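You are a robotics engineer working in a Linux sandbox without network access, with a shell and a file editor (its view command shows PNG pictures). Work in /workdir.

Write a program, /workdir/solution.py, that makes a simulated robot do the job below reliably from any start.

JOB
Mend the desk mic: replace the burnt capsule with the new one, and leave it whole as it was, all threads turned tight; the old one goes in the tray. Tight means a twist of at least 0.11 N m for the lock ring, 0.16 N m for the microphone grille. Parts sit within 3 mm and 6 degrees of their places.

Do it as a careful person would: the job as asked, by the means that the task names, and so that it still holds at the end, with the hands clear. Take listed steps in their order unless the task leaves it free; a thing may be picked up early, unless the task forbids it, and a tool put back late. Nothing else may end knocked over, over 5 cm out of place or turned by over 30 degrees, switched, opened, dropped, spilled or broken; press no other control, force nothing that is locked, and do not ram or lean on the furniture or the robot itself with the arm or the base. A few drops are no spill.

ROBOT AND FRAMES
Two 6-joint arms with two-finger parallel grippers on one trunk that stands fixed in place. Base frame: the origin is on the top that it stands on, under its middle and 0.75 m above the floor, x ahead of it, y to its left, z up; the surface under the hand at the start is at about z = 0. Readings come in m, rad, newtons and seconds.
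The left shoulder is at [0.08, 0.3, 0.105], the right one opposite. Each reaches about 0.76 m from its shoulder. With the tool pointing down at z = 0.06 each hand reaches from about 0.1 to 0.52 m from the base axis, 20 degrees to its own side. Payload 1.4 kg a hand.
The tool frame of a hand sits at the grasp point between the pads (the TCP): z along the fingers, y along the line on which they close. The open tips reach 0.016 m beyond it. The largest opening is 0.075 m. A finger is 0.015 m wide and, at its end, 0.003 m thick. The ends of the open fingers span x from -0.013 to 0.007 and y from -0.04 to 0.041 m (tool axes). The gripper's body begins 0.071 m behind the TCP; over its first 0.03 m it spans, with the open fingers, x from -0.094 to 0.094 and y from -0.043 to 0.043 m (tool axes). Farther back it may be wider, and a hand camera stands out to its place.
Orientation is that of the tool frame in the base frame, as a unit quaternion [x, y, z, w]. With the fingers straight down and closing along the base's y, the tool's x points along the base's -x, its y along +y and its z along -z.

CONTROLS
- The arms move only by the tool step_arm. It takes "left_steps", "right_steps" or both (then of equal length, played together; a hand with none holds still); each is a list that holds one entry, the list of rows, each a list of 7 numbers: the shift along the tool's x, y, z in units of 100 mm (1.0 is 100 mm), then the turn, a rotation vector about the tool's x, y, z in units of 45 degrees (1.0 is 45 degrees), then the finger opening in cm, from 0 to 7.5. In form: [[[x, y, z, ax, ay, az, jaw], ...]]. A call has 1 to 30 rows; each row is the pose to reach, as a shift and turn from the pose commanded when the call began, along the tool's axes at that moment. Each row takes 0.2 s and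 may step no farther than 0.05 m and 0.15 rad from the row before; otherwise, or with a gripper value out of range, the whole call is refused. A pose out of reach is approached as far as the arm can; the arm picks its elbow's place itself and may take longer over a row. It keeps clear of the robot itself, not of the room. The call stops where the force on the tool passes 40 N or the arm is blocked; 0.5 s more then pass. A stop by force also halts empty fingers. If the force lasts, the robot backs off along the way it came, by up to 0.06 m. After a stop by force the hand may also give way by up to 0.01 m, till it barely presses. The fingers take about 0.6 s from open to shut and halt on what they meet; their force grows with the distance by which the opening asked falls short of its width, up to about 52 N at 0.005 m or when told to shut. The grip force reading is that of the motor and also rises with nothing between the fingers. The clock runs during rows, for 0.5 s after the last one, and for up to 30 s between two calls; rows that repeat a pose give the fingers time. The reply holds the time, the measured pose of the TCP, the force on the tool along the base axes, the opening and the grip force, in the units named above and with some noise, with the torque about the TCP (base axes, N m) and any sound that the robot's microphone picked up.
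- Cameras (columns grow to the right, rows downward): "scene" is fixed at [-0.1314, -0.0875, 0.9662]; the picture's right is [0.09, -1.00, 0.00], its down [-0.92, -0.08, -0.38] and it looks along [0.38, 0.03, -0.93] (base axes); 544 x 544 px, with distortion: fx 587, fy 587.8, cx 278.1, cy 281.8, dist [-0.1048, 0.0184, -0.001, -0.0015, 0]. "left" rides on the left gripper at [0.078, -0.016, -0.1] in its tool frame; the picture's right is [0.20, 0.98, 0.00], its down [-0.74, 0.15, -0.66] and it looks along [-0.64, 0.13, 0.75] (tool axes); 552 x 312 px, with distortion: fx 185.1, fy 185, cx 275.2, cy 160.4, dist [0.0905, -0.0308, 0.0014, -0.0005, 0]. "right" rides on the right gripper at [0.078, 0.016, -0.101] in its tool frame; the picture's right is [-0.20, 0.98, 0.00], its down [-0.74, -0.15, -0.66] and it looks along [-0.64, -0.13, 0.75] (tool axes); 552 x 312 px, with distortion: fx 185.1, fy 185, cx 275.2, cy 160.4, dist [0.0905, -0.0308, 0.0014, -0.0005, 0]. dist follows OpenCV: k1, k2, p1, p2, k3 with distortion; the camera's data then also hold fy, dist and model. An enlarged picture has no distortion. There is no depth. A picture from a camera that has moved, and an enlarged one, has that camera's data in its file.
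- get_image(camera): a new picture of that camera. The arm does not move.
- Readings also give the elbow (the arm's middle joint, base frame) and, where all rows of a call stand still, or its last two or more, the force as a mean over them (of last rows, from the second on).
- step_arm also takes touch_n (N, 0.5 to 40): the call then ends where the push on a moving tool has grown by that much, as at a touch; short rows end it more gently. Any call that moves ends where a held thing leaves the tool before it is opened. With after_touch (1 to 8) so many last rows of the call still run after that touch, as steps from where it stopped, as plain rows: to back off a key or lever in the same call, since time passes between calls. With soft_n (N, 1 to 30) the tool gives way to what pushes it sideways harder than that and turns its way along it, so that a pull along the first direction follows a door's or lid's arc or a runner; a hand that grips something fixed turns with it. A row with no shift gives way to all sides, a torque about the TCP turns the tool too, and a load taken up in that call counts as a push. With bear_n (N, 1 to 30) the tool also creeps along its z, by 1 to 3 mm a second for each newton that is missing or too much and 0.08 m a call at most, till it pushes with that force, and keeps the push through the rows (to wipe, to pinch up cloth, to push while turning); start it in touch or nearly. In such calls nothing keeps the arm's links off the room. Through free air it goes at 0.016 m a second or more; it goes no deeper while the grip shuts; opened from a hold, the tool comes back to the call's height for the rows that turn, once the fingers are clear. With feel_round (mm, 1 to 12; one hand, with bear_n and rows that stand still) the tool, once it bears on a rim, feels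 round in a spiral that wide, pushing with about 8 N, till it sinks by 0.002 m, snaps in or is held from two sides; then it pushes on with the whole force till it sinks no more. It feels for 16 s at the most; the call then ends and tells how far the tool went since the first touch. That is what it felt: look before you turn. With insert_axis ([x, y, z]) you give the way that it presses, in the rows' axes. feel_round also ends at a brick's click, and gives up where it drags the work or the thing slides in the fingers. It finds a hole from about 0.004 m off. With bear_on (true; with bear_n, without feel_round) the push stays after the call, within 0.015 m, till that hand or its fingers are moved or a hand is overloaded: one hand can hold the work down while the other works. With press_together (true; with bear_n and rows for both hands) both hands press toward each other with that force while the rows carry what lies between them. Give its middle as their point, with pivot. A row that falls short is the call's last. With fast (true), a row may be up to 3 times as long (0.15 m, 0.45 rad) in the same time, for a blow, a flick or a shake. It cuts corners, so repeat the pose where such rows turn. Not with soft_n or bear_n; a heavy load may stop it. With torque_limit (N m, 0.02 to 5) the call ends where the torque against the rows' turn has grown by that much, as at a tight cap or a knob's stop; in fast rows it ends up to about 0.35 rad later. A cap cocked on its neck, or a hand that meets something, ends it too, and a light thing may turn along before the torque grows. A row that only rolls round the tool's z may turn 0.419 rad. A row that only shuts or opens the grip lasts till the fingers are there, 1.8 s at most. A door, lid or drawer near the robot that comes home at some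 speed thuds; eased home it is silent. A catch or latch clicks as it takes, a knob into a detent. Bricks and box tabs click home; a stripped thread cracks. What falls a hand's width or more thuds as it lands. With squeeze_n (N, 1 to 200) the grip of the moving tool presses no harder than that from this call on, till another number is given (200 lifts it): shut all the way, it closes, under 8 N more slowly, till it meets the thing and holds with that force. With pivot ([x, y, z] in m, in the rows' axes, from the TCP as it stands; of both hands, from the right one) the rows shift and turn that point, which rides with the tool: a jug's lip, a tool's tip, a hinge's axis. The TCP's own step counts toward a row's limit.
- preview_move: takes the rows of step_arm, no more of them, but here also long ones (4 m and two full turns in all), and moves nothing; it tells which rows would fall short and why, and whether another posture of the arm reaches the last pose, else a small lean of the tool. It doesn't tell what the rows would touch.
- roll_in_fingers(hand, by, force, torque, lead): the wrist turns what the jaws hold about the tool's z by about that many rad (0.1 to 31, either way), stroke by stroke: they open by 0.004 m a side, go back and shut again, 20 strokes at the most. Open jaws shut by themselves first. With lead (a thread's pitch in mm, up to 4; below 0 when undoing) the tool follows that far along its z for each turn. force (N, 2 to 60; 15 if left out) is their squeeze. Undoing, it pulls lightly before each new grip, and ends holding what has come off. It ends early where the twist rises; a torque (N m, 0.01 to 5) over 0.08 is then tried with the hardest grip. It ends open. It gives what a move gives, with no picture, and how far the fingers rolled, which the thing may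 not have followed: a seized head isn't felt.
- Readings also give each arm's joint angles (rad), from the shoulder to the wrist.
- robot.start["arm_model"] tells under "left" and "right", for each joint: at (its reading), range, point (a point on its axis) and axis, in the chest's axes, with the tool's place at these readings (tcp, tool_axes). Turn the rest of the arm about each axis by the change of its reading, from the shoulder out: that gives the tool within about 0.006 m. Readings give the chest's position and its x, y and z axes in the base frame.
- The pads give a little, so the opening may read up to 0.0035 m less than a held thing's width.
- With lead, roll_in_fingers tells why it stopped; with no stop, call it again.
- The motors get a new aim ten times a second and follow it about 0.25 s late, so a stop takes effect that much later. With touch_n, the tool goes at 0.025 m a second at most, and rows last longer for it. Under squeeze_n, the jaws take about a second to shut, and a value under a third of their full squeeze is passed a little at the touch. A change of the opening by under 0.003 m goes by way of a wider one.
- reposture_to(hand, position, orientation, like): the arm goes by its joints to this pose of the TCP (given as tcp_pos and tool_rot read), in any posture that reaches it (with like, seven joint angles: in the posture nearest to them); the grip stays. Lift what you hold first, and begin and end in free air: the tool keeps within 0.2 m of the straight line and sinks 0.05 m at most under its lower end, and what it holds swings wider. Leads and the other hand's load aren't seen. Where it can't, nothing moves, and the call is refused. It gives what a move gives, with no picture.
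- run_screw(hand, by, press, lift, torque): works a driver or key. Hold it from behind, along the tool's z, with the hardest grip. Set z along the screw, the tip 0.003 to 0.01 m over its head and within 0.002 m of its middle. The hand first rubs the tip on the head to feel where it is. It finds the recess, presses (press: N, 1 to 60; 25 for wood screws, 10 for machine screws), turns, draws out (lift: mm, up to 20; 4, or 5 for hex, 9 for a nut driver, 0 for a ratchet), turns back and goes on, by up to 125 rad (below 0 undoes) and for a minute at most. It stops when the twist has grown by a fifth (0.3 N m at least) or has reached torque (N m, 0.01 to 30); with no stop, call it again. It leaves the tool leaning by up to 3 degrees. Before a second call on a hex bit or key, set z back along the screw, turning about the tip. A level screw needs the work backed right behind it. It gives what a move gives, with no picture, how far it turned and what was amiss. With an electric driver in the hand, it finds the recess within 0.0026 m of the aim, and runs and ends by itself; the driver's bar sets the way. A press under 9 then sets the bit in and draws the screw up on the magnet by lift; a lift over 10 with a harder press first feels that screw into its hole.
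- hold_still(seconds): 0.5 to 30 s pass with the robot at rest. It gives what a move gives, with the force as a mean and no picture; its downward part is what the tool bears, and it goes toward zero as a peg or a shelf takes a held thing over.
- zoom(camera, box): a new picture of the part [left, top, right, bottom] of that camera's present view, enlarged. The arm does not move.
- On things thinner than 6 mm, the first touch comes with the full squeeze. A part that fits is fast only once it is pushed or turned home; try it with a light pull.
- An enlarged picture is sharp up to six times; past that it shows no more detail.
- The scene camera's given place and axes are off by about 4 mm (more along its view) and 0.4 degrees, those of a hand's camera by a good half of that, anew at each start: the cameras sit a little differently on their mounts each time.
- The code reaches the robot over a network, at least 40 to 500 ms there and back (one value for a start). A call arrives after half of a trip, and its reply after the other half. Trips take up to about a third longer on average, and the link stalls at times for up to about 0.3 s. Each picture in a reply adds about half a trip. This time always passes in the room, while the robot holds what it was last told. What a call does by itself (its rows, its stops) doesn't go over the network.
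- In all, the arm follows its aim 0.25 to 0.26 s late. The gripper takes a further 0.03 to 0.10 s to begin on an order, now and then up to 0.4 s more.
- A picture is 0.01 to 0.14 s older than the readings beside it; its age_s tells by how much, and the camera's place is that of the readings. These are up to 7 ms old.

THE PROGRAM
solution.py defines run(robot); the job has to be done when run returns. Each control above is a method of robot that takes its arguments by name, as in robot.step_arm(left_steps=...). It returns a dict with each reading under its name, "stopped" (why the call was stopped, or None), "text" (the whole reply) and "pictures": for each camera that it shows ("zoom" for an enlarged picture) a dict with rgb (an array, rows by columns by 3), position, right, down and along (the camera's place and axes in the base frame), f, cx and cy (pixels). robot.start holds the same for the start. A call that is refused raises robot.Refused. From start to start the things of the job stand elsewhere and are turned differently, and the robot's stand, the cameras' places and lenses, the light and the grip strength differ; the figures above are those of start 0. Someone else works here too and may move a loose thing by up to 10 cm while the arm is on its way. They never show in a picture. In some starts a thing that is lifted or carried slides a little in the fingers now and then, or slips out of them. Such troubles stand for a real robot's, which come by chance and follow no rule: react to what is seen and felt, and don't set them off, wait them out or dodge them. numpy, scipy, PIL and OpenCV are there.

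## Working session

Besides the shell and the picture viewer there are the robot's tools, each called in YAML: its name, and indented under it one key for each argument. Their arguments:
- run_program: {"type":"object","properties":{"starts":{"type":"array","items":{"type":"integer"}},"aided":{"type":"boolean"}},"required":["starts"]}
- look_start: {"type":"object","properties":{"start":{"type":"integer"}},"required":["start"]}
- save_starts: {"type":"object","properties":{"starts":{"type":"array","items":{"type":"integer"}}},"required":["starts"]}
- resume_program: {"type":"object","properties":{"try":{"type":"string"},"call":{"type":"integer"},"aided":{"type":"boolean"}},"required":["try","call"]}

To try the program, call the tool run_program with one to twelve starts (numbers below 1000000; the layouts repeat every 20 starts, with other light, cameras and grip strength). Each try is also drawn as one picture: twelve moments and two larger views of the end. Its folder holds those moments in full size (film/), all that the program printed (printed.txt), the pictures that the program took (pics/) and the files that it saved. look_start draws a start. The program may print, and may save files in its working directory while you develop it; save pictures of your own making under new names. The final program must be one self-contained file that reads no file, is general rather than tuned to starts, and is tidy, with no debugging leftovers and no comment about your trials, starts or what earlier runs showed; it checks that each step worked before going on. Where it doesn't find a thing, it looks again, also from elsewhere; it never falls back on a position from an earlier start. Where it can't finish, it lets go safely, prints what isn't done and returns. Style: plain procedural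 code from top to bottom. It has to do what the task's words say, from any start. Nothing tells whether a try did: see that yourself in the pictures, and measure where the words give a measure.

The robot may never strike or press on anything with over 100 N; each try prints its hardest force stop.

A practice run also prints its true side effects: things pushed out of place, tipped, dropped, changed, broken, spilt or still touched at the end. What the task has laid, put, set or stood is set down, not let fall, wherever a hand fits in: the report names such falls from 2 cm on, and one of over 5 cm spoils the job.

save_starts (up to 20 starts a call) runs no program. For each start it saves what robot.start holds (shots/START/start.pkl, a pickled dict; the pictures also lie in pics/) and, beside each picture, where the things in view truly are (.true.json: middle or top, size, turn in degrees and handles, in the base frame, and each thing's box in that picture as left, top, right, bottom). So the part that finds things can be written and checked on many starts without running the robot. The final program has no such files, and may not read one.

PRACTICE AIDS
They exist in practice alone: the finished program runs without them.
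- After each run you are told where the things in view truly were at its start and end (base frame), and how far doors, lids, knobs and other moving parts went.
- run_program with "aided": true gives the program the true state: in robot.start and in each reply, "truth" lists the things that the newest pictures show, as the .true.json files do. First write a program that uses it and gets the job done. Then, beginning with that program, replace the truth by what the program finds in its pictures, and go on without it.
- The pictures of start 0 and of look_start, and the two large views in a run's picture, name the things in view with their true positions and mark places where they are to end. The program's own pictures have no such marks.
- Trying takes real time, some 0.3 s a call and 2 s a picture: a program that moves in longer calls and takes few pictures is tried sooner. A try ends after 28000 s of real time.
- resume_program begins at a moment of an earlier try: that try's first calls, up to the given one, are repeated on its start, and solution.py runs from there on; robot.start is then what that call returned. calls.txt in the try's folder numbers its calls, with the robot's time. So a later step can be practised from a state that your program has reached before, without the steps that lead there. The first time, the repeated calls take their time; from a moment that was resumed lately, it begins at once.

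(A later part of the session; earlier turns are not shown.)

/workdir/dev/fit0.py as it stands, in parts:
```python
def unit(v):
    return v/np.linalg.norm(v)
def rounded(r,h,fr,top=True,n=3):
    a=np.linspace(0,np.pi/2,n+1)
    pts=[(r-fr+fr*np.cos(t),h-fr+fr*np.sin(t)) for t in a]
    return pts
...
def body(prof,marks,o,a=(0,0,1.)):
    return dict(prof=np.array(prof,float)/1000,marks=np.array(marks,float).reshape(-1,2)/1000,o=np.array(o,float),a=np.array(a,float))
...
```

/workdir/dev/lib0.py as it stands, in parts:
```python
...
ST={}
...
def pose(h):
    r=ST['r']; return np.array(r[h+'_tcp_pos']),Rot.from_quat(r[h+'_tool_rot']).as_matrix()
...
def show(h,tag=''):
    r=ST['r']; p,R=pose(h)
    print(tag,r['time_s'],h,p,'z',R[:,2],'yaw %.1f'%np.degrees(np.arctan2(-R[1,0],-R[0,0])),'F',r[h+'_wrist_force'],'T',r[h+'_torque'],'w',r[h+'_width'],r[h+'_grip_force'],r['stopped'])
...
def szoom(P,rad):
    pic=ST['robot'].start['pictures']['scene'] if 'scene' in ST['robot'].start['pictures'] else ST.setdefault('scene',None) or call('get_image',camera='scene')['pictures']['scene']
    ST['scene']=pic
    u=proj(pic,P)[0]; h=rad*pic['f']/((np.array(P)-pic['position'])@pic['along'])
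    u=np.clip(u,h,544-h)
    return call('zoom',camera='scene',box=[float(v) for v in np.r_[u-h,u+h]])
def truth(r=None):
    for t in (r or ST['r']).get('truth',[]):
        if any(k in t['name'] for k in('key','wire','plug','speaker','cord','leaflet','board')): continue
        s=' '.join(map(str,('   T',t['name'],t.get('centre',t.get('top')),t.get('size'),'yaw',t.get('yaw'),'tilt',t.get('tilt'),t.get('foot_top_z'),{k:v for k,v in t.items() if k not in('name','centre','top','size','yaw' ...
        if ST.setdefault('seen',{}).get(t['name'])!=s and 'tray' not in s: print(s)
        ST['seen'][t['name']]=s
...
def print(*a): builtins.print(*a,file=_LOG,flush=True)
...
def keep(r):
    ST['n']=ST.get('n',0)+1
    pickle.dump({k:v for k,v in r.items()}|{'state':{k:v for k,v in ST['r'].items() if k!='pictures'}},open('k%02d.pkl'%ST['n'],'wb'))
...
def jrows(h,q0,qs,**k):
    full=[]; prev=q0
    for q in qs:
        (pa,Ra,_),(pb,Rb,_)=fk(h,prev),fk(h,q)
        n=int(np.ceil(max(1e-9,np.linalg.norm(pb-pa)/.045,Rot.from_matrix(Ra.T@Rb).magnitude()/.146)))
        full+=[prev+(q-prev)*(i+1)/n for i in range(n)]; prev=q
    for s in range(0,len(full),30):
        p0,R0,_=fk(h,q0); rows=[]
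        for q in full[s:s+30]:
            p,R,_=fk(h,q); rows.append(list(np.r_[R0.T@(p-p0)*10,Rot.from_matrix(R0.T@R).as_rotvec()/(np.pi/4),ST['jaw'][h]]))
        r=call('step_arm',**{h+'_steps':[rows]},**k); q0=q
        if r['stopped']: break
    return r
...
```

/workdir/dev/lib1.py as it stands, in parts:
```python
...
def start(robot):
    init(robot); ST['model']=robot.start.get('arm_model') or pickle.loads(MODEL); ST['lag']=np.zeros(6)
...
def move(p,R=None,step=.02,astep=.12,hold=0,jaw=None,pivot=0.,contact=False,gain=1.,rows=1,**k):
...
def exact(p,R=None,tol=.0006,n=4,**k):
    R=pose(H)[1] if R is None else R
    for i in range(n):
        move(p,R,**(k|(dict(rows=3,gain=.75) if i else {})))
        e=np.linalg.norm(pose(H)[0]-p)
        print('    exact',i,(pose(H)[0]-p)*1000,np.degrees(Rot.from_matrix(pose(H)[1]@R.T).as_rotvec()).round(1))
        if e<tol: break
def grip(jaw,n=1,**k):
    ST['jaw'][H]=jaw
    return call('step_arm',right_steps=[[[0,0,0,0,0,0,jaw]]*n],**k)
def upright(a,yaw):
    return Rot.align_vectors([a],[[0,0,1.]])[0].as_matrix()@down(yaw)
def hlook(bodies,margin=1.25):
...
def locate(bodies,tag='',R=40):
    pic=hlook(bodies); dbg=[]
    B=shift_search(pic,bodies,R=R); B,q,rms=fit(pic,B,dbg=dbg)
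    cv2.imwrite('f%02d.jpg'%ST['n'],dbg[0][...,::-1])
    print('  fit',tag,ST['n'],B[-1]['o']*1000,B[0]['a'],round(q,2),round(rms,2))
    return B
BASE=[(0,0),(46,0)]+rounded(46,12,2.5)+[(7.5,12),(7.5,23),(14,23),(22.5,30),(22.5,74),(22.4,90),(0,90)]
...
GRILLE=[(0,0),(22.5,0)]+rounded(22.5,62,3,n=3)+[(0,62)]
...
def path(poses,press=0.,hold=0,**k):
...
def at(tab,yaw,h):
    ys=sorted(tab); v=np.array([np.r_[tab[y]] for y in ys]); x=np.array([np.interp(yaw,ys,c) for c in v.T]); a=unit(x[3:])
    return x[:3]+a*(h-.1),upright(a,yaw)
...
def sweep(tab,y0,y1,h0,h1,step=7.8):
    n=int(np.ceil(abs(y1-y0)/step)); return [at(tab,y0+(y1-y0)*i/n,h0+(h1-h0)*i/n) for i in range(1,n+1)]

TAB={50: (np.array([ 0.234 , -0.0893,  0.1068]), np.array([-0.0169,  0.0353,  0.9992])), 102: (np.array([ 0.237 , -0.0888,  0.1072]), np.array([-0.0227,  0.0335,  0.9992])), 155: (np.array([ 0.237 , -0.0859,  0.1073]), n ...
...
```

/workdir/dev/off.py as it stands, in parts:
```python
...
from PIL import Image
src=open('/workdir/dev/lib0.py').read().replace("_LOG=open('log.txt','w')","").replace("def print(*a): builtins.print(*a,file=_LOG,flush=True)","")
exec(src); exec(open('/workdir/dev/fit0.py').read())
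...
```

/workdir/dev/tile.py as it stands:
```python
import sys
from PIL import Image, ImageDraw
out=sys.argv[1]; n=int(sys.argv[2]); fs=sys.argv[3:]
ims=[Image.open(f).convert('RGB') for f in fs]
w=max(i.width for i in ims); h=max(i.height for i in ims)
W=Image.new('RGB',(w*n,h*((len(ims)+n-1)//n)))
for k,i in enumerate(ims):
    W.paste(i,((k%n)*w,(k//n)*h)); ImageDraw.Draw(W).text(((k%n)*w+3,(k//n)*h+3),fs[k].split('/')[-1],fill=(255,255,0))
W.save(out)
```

```bash
cd /workdir; cat >> dev/lib1.py <<'EOF'
def park(xy,yaw,ztop,zlow,a=np.array([-.015,.038,1]),jaw=7.5):
    a=unit(a)
    move([*xy,ztop],upright(a,yaw)); move([*xy,zlow+.015],upright(a,yaw))
    r=move([*xy,zlow-.02],upright(a,yaw),step=.003,touch_n=4); show(H,'touch'); truth()
    grip(jaw); move(pose(H)[0]+[0,0,.07]); 
EOF
cat > dev/e9.py <<'EOF'
def run(robot):
    start(robot); ST['off']=np.array([0,-.0024,0]); tab=TAB; ST['jaw'][H]=0; ST['lag']=np.array([0,-15,-15,15,0,0])*1e-3
    m=np.array([.231,-.085,0]); a=unit(np.array([-.015,.038,1]))
    o=np.array([.2365,-.094,.008])
    B=[body(BASE,[(22.5,74)],o,a),body(GRILLE,[],o+a*.074,a)]
    path([at(tab,155,.108)]*2+sweep(tab,155,45,.108,.112))
    for h in(.13,.16):
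        move(*at(tab,45,h),step=.005); show(H,'lift'); hlook(B); truth()
    keep(szoom(m+[0,0,.11],.05)); truth()
    move([.26,-.17,.165],upright(a,20))
    park([.22,-.40],-20,.165,.03)
    keep(szoom([.22,-.40,.04],.06)); truth()
    u=np.array([.7,.7,0])
    move(pose(H)[0]*[1,1,0]+[0,0,.15]); move(m-u*.03+[0,0,.155],upright(a,45))
    hlook(B); keep(szoom(m+[0,0,.10],.04)); truth()
    move(m-u*.06+[0,0,.11],upright(a,45))
    hlook([body([(0,0),(22,0),(22,50)],[],o+a*.074,a)]); truth()
EOF
cat dev/lib0.py dev/fit0.py dev/lib1.py dev/e9.py > solution.py
```

```text
(no output)
```

resume_program:
  try: "runs/011_start10"
  call: 124
  aided: true

```text
start 10: the program ran to its end; ended at 242 s after 21 calls; force stops 0; side effects: none; picture: runs/012_start10/film.png
truly, at the start (base frame, m): capsule middle [0.264, -0.3, 0.023], turned 45.0 degrees; foam windscreen middle [0.231, -0.085, 0.123], turned -90.0 degrees; microphone grille middle [0.231, -0.085, 0.111], turned -90.0 degrees; scrap tray top [0.231, 0.177, 0.01], turned -90.0 degrees; caps lock key middle [0.403, 0.265, 0.026], slid to -0.0 (shut 0.0, open 0.004); tab key middle [0.421, 0.27, 0.027], slid to -0.0 (shut 0.0, open 0.004); left shift key middle [0.385, 0.258, 0.026], slid to -0.0 (shut 0.0, open 0.004); tilde key middle [0.44, 0.277, 0.028], slid to -0.0 (shut 0.0, open 0.004); left control key middle [0.365, 0.265, 0.025], slid to -0.0 (shut 0.0, open 0.004); q key middle [0.424, 0.246, 0.027], slid to -0.0 (shut 0.0, open 0.004); one key middle [0.442, 0.258, 0.028], slid to -0.0 (shut 0.0, open 0.004); a key middle [0.406, 0.239, 0.026], slid to -0.0 (shut 0.0, open 0.004); system key middle [0.367, 0.241, 0.025], slid to -0.0 (shut 0.0, open 0.004);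 escape key middle [0.463, 0.28, 0.029], slid to -0.0 (shut 0.0, open 0.004); red wire middle [0.363, 0.312, 0.012]; small speaker middle [0.383, 0.312, 0.008], turned -104.0 degrees
truly, at the end (base frame, m): capsule middle [0.264, -0.3, 0.023], turned 45.0 degrees; foam liner middle [0.231, -0.085, 0.114], turned -87.0 degrees; foam windscreen middle [0.208, -0.182, 0.033], turned -136.0 degrees; lock ring middle [0.231, -0.086, 0.095], turned -87.0 degrees; microphone grille middle [0.224, -0.4, 0.037], turned -29.0 degrees; scrap tray top [0.231, 0.177, 0.01], turned -90.0 degrees; desk mic middle [0.231, -0.086, 0.051], turned -87.0 degrees; caps lock key middle [0.403, 0.265, 0.026], slid to -0.0 (shut 0.0, open 0.004); tab key middle [0.421, 0.27, 0.027], slid to -0.0 (shut 0.0, open 0.004); left shift key middle [0.385, 0.258, 0.026], slid to -0.0 (shut 0.0, open 0.004); tilde key middle [0.44, 0.277, 0.028], slid to -0.0 (shut 0.0, open 0.004); left control key middle [0.365, 0.265, 0.025], slid to -0.0 (shut 0.0, open 0.004); q key middle [0.424, 0.246, 0.027], slid to -0.0 (shut 0.0, open 0.004); one key middle [0.442, 0.258, 0.028], slid to -0.0 (shut 0.0, open 0.004); a key middle [0.406, 0.239, 0.026], slid to -0.0 (shut 0.0, open 0.004); system key middle [0.367, 0.241, 0.025], slid to -0.0 (shut 0.0, open 0.004)
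truly, parts that move: caps lock key slides from 0 (shut) to 4 (open) mm: -0 at the start, -0 to -0 on the way, -0 at the end; tab key slides from 0 (shut) to 4 (open) mm: -0 at the start, -0 to -0 on the way, -0 at the end; left shift key slides from 0 (shut) to 4 (open) mm: -0 at the start, -0 to -0 on the way, -0 at the end; tilde key slides from 0 (shut) to 4 (open) mm: -0 at the start, -0 to -0 on the way, -0 at the end; left control key slides from 0 (shut) to 4 (open) mm: -0 at the start, -0 to -0 on the way, -0 at the end; q key slides from 0 (shut) to 4 (open) mm: -0 at the start, -0 to -0 on the way, -0 at the end; one key slides from 0 (shut) to 4 (open) mm: -0 at the start, -0 to -0 on the way, -0 at the end; a key slides from 0 (shut) to 4 (open) mm: -0 at the start, -0 to -0 on the way, -0 at the end
```

```bash
cd /workdir; d=$(ls -d runs/* | tail -1); cat $d/log.txt | grep -v exact| cut -c1-200; tail -2 $d/calls.txt; python3 dev/tile.py dev/t.png 3 $(ls $d/pics/*zoom.png | tail -6)
```

```text
lift 219.5 right [ 0.2333 -0.0877  0.1327] z [ 0.0171 -0.0362 -0.9992] yaw 44.9 F [-1.7, -1.8, -3.2] T [0.04, -0.03, -0.01] w 0.0438 28.7 None
   T capsule [0.264, -0.3, 0.023] [0.027, 0.027, 0.034] yaw 45.0 tilt 0 [0.006, 0.04] 
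   T foam windscreen [0.208, -0.182, 0.033] [0.058, 0.058, 0.053] yaw -136.0 tilt 0 [0.006, 0.059] 
   T microphone grille [0.23, -0.083, 0.14] [0.045, 0.045, 0.062] yaw 37.0 tilt 1 [0.109, 0.171] 
   T desk mic [0.231, -0.086, 0.051] [0.092, 0.092, 0.09] yaw -87.0 tilt 0 [0.006, 0.096] 
lift 222.1 right [ 0.2315 -0.0855  0.1668] z [ 0.0172 -0.0362 -0.9992] yaw 45.2 F [-1.1, -1.9, -1.5] T [0.03, -0.04, 0.02] w 0.0438 28.4 None
   T lock ring [0.231, -0.086, 0.095] [0.036, 0.036, 0.012] yaw -87.0 tilt 0 [0.089, 0.101] 
   T microphone grille [0.229, -0.081, 0.174] [0.045, 0.045, 0.062] yaw 37.0 tilt 1 [0.143, 0.205] 
touch 231.8 right [ 0.2197 -0.4002  0.0299] z [ 0.0161 -0.0456 -0.9988] yaw -20.6 F [0.1, 0.3, -0.6] T [0.01, -0.02, 0.02] w 0.0438 28.1 stopped in row 7 (right hand): the force on the tool changed by
   T foam liner [0.231, -0.085, 0.114] [0.035, 0.035, 0.026] yaw -87.0 tilt 0 [0.101, 0.127] 
   T microphone grille [0.224, -0.4, 0.038] [0.045, 0.045, 0.062] yaw -29.0 tilt 2 [0.006, 0.07] 
   T microphone grille [0.224, -0.4, 0.037] [0.045, 0.045, 0.062] yaw -29.0 tilt 0 [0.006, 0.068] 
144 241.4 s step_arm
145 241.6 s zoom
```

View /workdir/dev/t.png

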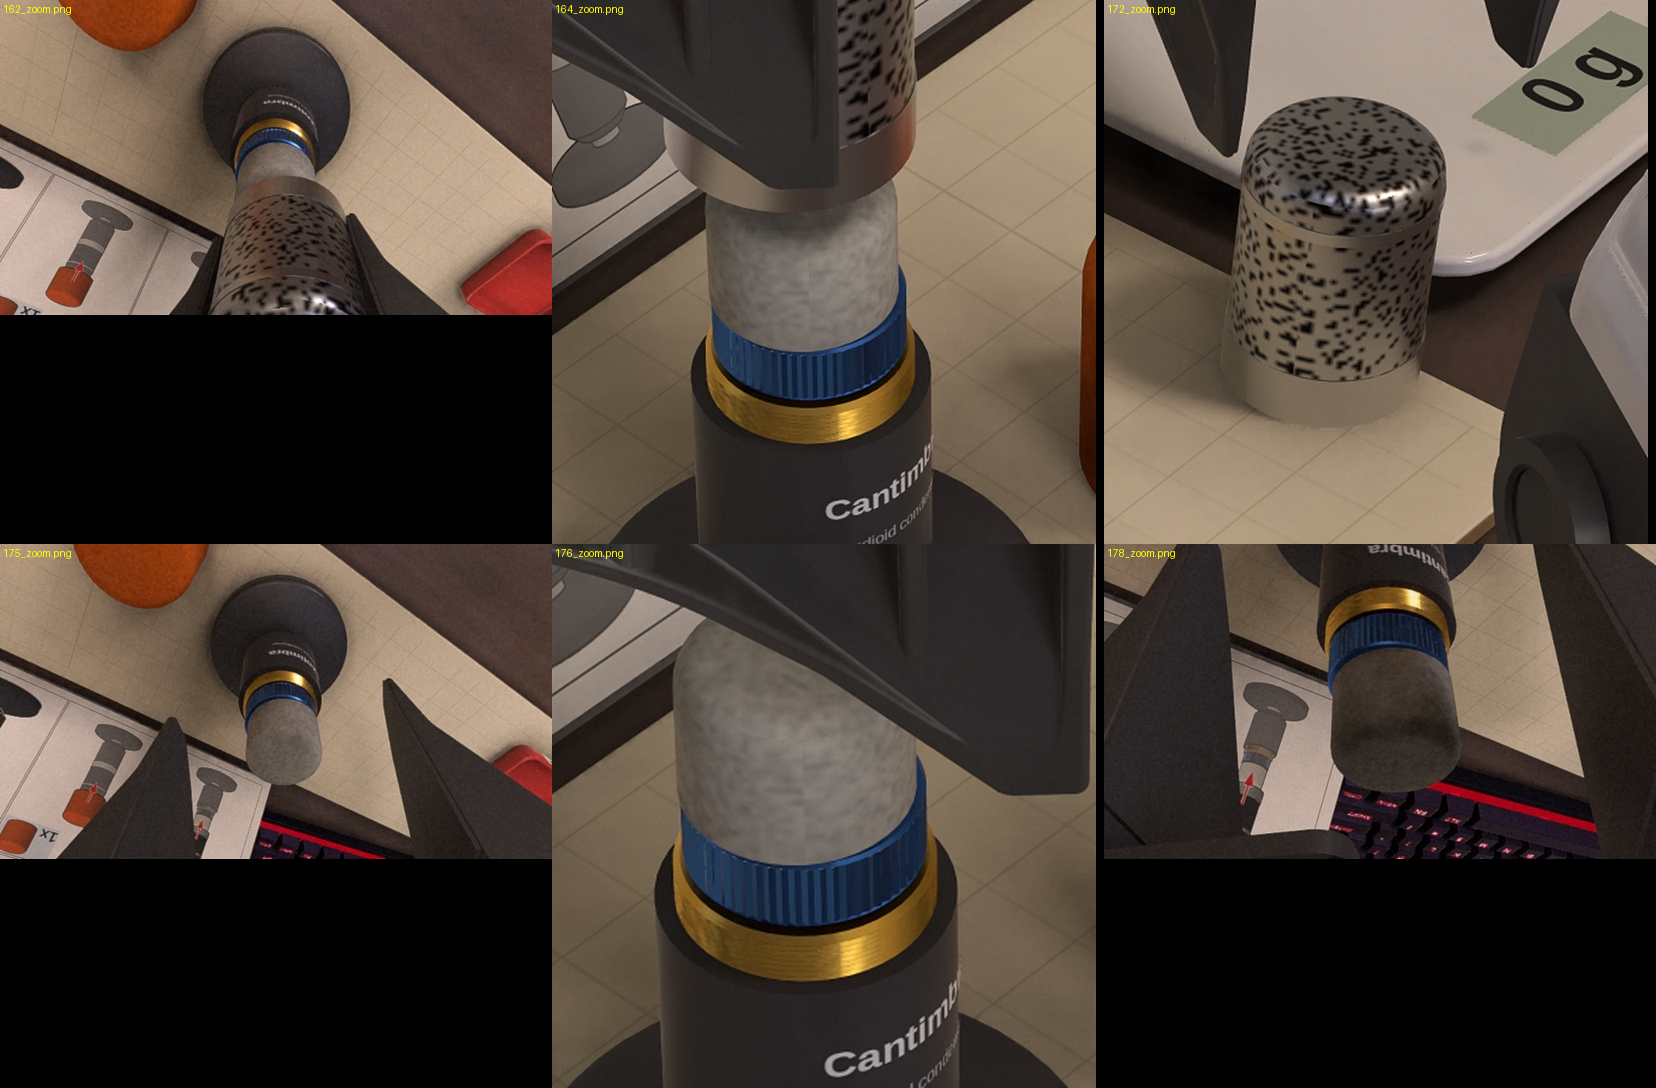

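```bash
cd /workdir; python3 - <<'EOF'
s=open('/workdir/dev/lib0.py').read()
s=s.replace("np.linalg.norm(pb-pa)/.045,Rot.from_matrix(Ra.T@Rb).magnitude()/.146)","np.linalg.norm(pb-pa)/.045,Rot.from_matrix(Ra.T@Rb).magnitude()/(.42 if k.get('fast') else .146))")
open('/workdir/dev/lib0.py','w').write(s)
s=open('/workdir/dev/lib1.py').read()
s+='''
BASE=[(0,0),(46,0)]+rounded(46,12,2.5)+[(7.5,12),(7.5,23),(14,23),(22.5,30),(22.5,74),(19.6,74),(19.6,81),(15,81),(15,90),(0,90)]
BMARK=[(22.5,74),(19.6,74),(19.6,81)]
RING=[(0,0),(18,0),(18,11),(17,12),(0,12)]
LINER=[(0,0),(17.3,0)]+rounded(17.3,26,6,n=3)+[(0,26)]
'''
open('/workdir/dev/lib1.py','w').write(s)
EOF
cat > dev/e10.py <<'EOF'
def run(robot):
    start(robot); ST['off']=np.array([0,-.0024,0]); tab=TAB
    m=np.array([.231,-.085,0]); a=unit(np.array([-.015,.038,1])); u=np.array([.7,.7,0])
    o=np.array([.2365,-.094,.008])
    B=[body(BASE,BMARK,o,a),body(RING,[],o+a*.083,a),body(LINER,[],o+a*.095,a)]
    move(*at(tab,45,.115)); B=locate(B,R=15)
    exact(B[0]['o']+B[0]['a']*.114,upright(B[0]['a'],45))
    grip(0,squeeze_n=12); show(H,'grip'); hlook(B); keep(szoom(m+[0,0,.11],.04)); truth()
    move(pose(H)[0]+a*.035,step=.005); show(H,'lift'); hlook(B); truth()
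    park([.21,.005],0,.15,.025,jaw=5.5)
    move(pose(H)[0]*[1,1,0]+[0,0,.15]); keep(szoom([.21,.005,.02],.04)); truth()
    move(m-u*.03+[0,0,.15],upright(a,45)); B=B[:2]
    hlook(B); keep(szoom(m+[0,0,.10],.04)); truth()
    h=.1005
    move(*at(tab,45,h+.003)); B=locate(B,R=15); print((B[0]['o']+B[0]['a']*.1)*1000)
    path(sweep(tab,45,-55,h,h,step=15),fast=True)
    for k in range(8):
        exact(*at(tab,-55,h),n=1)
        grip(0,squeeze_n=30); show(H,'grip')
        if k==0: keep(szoom(m+[0,0,.10],.04))
        f=8 if k==0 else 2
        path([at(tab,-55,h)]*2+sweep(tab,-55,155,h,h+.0005,step=15),press=f,fast=True); show(H,'turn'); h+=.0005
        path([at(tab,155,h)]*2,press=[0,-2],hold=2); show(H,'pull')
        hlook(B); truth()
        if k>1 and ST['r']['right_wrist_force'][2]>-2.2 and pose(H)[0][2]-at(tab,155,h)[0][2]>.002: break
        path([at(tab,155,h)])
        grip(5.2); path(sweep(tab,155,-55,h,h,step=15),fast=True)
EOF
cat dev/lib0.py dev/fit0.py dev/lib1.py dev/e10.py > solution.py
```

```text
(no output)
```

resume_program:
  try: "runs/012_start10"
  call: 145
  aided: true

```text
start 10: the program ran to its end; ended at 349 s after 72 calls; force stops 0; side effects: mend ring is still touched; picture: runs/013_start10/film.png
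truly, at the start (base frame, m): capsule middle [0.264, -0.3, 0.023], turned 45.0 degrees; foam windscreen middle [0.231, -0.085, 0.123], turned -90.0 degrees; microphone grille middle [0.231, -0.085, 0.111], turned -90.0 degrees; scrap tray top [0.231, 0.177, 0.01], turned -90.0 degrees; caps lock key middle [0.403, 0.265, 0.026], slid to -0.0 (shut 0.0, open 0.004); tab key middle [0.421, 0.27, 0.027], slid to -0.0 (shut 0.0, open 0.004); left shift key middle [0.385, 0.258, 0.026], slid to -0.0 (shut 0.0, open 0.004); tilde key middle [0.44, 0.277, 0.028], slid to -0.0 (shut 0.0, open 0.004); left control key middle [0.365, 0.265, 0.025], slid to -0.0 (shut 0.0, open 0.004); q key middle [0.424, 0.246, 0.027], slid to -0.0 (shut 0.0, open 0.004); one key middle [0.442, 0.258, 0.028], slid to -0.0 (shut 0.0, open 0.004); a key middle [0.406, 0.239, 0.026], slid to -0.0 (shut 0.0, open 0.004); system key middle [0.367, 0.241, 0.025], slid to -0.0 (shut 0.0, open 0.004); escape key middle [0.463, 0.28, 0.029], slid to -0.0 (shut 0.0, open 0.004); red wire middle [0.363, 0.312, 0.012]; small speaker middle [0.383, 0.312, 0.008], turned -104.0 degrees
truly, at the end (base frame, m): capsule middle [0.264, -0.3, 0.023], turned 45.0 degrees; foam liner middle [0.212, 0.003, 0.019], turned -132.0 degrees; foam windscreen middle [0.208, -0.182, 0.033], turned -136.0 degrees; lock ring middle [0.23, -0.086, 0.099], turned 91.0 degrees; microphone grille middle [0.224, -0.4, 0.037], turned -29.0 degrees; burnt capsule middle [0.23, -0.086, 0.101], turned -86.0 degrees; scrap tray top [0.231, 0.177, 0.01], turned -90.0 degrees; desk mic middle [0.23, -0.086, 0.051], turned -86.0 degrees; caps lock key middle [0.403, 0.265, 0.026], slid to -0.0 (shut 0.0, open 0.004); tab key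 middle [0.421, 0.27, 0.027], slid to -0.0 (shut 0.0, open 0.004); left shift key middle [0.385, 0.258, 0.026], slid to -0.0 (shut 0.0, open 0.004); tilde key middle [0.44, 0.277, 0.028], slid to -0.0 (shut 0.0, open 0.004); left control key middle [0.365, 0.265, 0.025], slid to -0.0 (shut 0.0, open 0.004); cream project board middle [0.251, -0.085, 0.003], turned -90.0 degrees; q key middle [0.424, 0.246, 0.027], slid to -0.0 (shut 0.0, open 0.004); one key middle [0.442, 0.258, 0.028], slid to -0.0 (shut 0.0, open 0.004)
truly, parts that move: caps lock key slides from 0 (shut) to 4 (open) mm: -0 at the start, -0 to -0 on the way, -0 at the end; tab key slides from 0 (shut) to 4 (open) mm: -0 at the start, -0 to -0 on the way, -0 at the end; left shift key slides from 0 (shut) to 4 (open) mm: -0 at the start, -0 to -0 on the way, -0 at the end; tilde key slides from 0 (shut) to 4 (open) mm: -0 at the start, -0 to -0 on the way, -0 at the end; left control key slides from 0 (shut) to 4 (open) mm: -0 at the start, -0 to -0 on the way, -0 at the end; q key slides from 0 (shut) to 4 (open) mm: -0 at the start, -0 to -0 on the way, -0 at the end; one key slides from 0 (shut) to 4 (open) mm: -0 at the start, -0 to -0 on the way, -0 at the end; a key slides from 0 (shut) to 4 (open) mm: -0 at the start, -0 to -0 on the way, -0 at the end
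```

```bash
cd /workdir; d=$(ls -d runs/* | tail -1); cat $d/log.txt | grep -v exact| cut -c1-170; tail -2 $d/calls.txt; python3 dev/tile.py dev/t.png 3 $(ls $d/pics/*zoom.png | tail -n +1 | awk 'NR==3||NR==4||NR==5||NR==6||NR==7||NR==9')
```

```text
  fit  1 [233.2889 -91.3525 105.0281] [-0.0249  0.052   0.9983] 0.63 0.5
grip 252.2 right [ 0.2313 -0.0917  0.1236] z [ 0.0186 -0.0507 -0.9985] yaw 44.5 F [0.6, 0.4, -0.2] T [-0.01, 0.03, -0.02] w 0.0342 13.3 None
   T capsule [0.264, -0.3, 0.023] [0.027, 0.027, 0.034] yaw 45.0 tilt 0 [0.006, 0.04] 
   T foam liner [0.231, -0.085, 0.114] [0.035, 0.035, 0.026] yaw -87.0 tilt 0 [0.101, 0.127] 
   T foam windscreen [0.208, -0.182, 0.033] [0.058, 0.058, 0.053] yaw -136.0 tilt 0 [0.006, 0.059] 
   T lock ring [0.231, -0.086, 0.095] [0.036, 0.036, 0.012] yaw -87.0 tilt 0 [0.089, 0.101] 
   T microphone grille [0.224, -0.4, 0.037] [0.045, 0.045, 0.062] yaw -29.0 tilt 0 [0.006, 0.068] 
   T desk mic [0.231, -0.086, 0.051] [0.092, 0.092, 0.09] yaw -87.0 tilt 0 [0.006, 0.096] 
lift 255.0 right [ 0.2307 -0.089   0.1585] z [ 0.0217 -0.0473 -0.9986] yaw 44.9 F [-0.9, -1.6, -1.5] T [0.03, -0.04, 0.03] w 0.0342 12.9 None
   T foam liner [0.231, -0.082, 0.149] [0.035, 0.035, 0.026] yaw -87.0 tilt 0 [0.136, 0.163] 
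touch 261.2 right [0.2087 0.0015 0.0278] z [ 0.01   -0.048  -0.9988] yaw 0.1 F [-1.1, -2.8, -0.6] T [0.05, 0.0, -0.02] w 0.0342 12.5 stopped in row 6 (right hand): the fo
   T foam liner [0.212, 0.003, 0.019] [0.035, 0.035, 0.026] yaw -132.0 tilt 0 [0.006, 0.032] 
   T burnt capsule [0.231, -0.086, 0.101] [0.027, 0.027, 0.034] yaw -87.0 tilt 0 [0.084, 0.118] 
  fit  8 [236.3339 -90.2478  89.7491] [0.0113 0.0454 0.9989] 0.59 0.53
[236.5254 -89.4765 106.7305]
grip 274.2 right [ 0.2321 -0.0856  0.1026] z [ 0.0074 -0.0332 -0.9994] yaw -55.4 F [-1.1, 1.1, -0.3] T [-0.01, 0.01, -0.04] w 0.0352 29.4 None
turn 278.4 right [ 0.2387 -0.089   0.1063] z [ 0.025  -0.0444 -0.9987] yaw 155.1 F [3.0, 1.2, 7.4] T [0.05, 0.07, -0.02] w 0.0352 28.7 None
pull 279.9 right [ 0.2396 -0.0888  0.1071] z [ 0.0312 -0.0438 -0.9986] yaw 155.0 F [1.5, -0.6, -3.5] T [-0.11, -0.01, 0.0] w 0.0352 29.6 None
   T lock ring [0.231, -0.086, 0.096] [0.036, 0.036, 0.012] yaw 123.0 tilt 0 [0.09, 0.102] 
grip 288.1 right [ 0.2326 -0.0857  0.1037] z [ 0.0164 -0.0378 -0.9992] yaw -54.8 F [-1.0, 0.7, -1.1] T [0.01, -0.03, -0.02] w 0.0352 27.4 None
turn 292.1 right [ 0.2383 -0.0886  0.1076] z [ 0.0252 -0.0426 -0.9988] yaw 154.5 F [2.5, 0.7, 2.0] T [0.15, -0.04, -0.06] w 0.0352 27.2 None
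pull 293.6 right [ 0.2387 -0.0887  0.1079] z [ 0.0331 -0.0443 -0.9985] yaw 154.8 F [1.4, 0.8, -0.3] T [-0.15, 0.05, -0.03] w 0.0352 27.3 None
   T lock ring [0.231, -0.086, 0.096] [0.036, 0.036, 0.012] yaw -28.0 tilt 0 [0.09, 0.102] 
   T burnt capsule [0.23, -0.086, 0.101] [0.027, 0.027, 0.034] yaw -87.0 tilt 0 [0.084, 0.118] 
   T desk mic [0.231, -0.086, 0.051] [0.092, 0.092, 0.09] yaw -86.0 tilt 0 [0.006, 0.096] 
grip 301.8 right [ 0.2325 -0.0867  0.1037] z [ 0.0127 -0.0404 -0.9991] yaw -55.0 F [-0.5, 0.2, -0.3] T [-0.03, 0.07, 0.02] w 0.0349 29.2 None
turn 305.7 right [ 0.2378 -0.088   0.1079] z [ 0.0251 -0.0426 -0.9988] yaw 154.4 F [0.8, -0.4, 1.9] T [0.35, -0.13, -0.02] w 0.0349 29.1 None
pull 307.2 right [ 0.2383 -0.0881  0.1083] z [ 0.0292 -0.0434 -0.9986] yaw 154.9 F [1.9, -0.1, -1.5] T [0.07, -0.01, 0.0] w 0.0349 28.7 None
   T lock ring [0.23, -0.086, 0.097] [0.036, 0.036, 0.012] yaw -179.0 tilt 0 [0.091, 0.103] 
   T desk mic [0.23, -0.086, 0.051] [0.092, 0.092, 0.09] yaw -86.0 tilt 0 [0.006, 0.096] 
grip 315.3 right [ 0.2328 -0.0869  0.1063] z [ 0.0179 -0.0433 -0.9989] yaw -55.6 F [-0.4, -0.1, 0.9] T [-0.06, 0.03, 0.03] w 0.0352 27.1 None
turn 319.4 right [ 0.2368 -0.0876  0.1108] z [ 0.0271 -0.0347 -0.999 ] yaw 155.0 F [2.6, 1.6, 5.1] T [-0.02, 0.03, -0.06] w 0.0352 27.4 None
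pull 320.9 right [ 0.2383 -0.0885  0.1107] z [ 0.0281 -0.0391 -0.9988] yaw 154.8 F [-0.5, -0.6, 2.9] T [-0.02, 0.06, 0.01] w 0.0352 27.5 None
   T lock ring [0.23, -0.086, 0.098] [0.036, 0.036, 0.012] yaw 31.0 tilt 0 [0.092, 0.104] 
grip 329.1 right [ 0.2305 -0.0848  0.105 ] z [ 0.0111 -0.0351 -0.9993] yaw -54.9 F [0.3, 0.0, 0.1] T [0.02, -0.01, 0.02] w 0.0355 28.8 None
turn 333.1 right [ 0.2384 -0.0888  0.1098] z [ 0.0238 -0.0401 -0.9989] yaw 154.8 F [3.4, 1.3, 1.6] T [-0.11, 0.09, -0.09] w 0.0355 28.5 None
pull 334.6 right [ 0.2384 -0.0893  0.1103] z [ 0.0301 -0.0396 -0.9988] yaw 154.7 F [2.3, 0.8, -5.4] T [-0.09, 0.0, 0.05] w 0.0352 28.6 None
   T lock ring [0.23, -0.086, 0.098] [0.036, 0.036, 0.012] yaw -119.0 tilt 0 [0.092, 0.105] 
   T desk mic [0.23, -0.086, 0.051] [0.092, 0.092, 0.09] yaw -86.0 tilt 0 [0.006, 0.097] 
grip 342.9 right [ 0.2326 -0.0868  0.1074] z [ 0.0154 -0.0396 -0.9991] yaw -55.0 F [-0.3, -1.3, 2.1] T [0.02, -0.03, 0.04] w 0.0352 27.9 None
turn 346.9 right [ 0.2358 -0.0871  0.1117] z [ 0.0138 -0.0297 -0.9995] yaw 154.7 F [1.1, 0.8, 2.0] T [0.01, -0.02, -0.01] w 0.0352 27.5 None
pull 348.4 right [ 0.2371 -0.0875  0.1128] z [ 0.0225 -0.0276 -0.9994] yaw 154.7 F [0.4, 0.2, 1.2] T [0.0, 0.03, -0.03] w 0.0352 27.4 None
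   T lock ring [0.23, -0.086, 0.099] [0.036, 0.036, 0.012] yaw 91.0 tilt 0 [0.093, 0.105] 
   T burnt capsule [0.23, -0.086, 0.101] [0.027, 0.027, 0.034] yaw -86.0 tilt 0 [0.084, 0.118] 
   T desk mic [0.23, -0.086, 0.051] [0.092, 0.092, 0.09] yaw -86.0 tilt 0 [0.006, 0.096] 
216 348.4 s step_arm
217 348.5 s zoom
```

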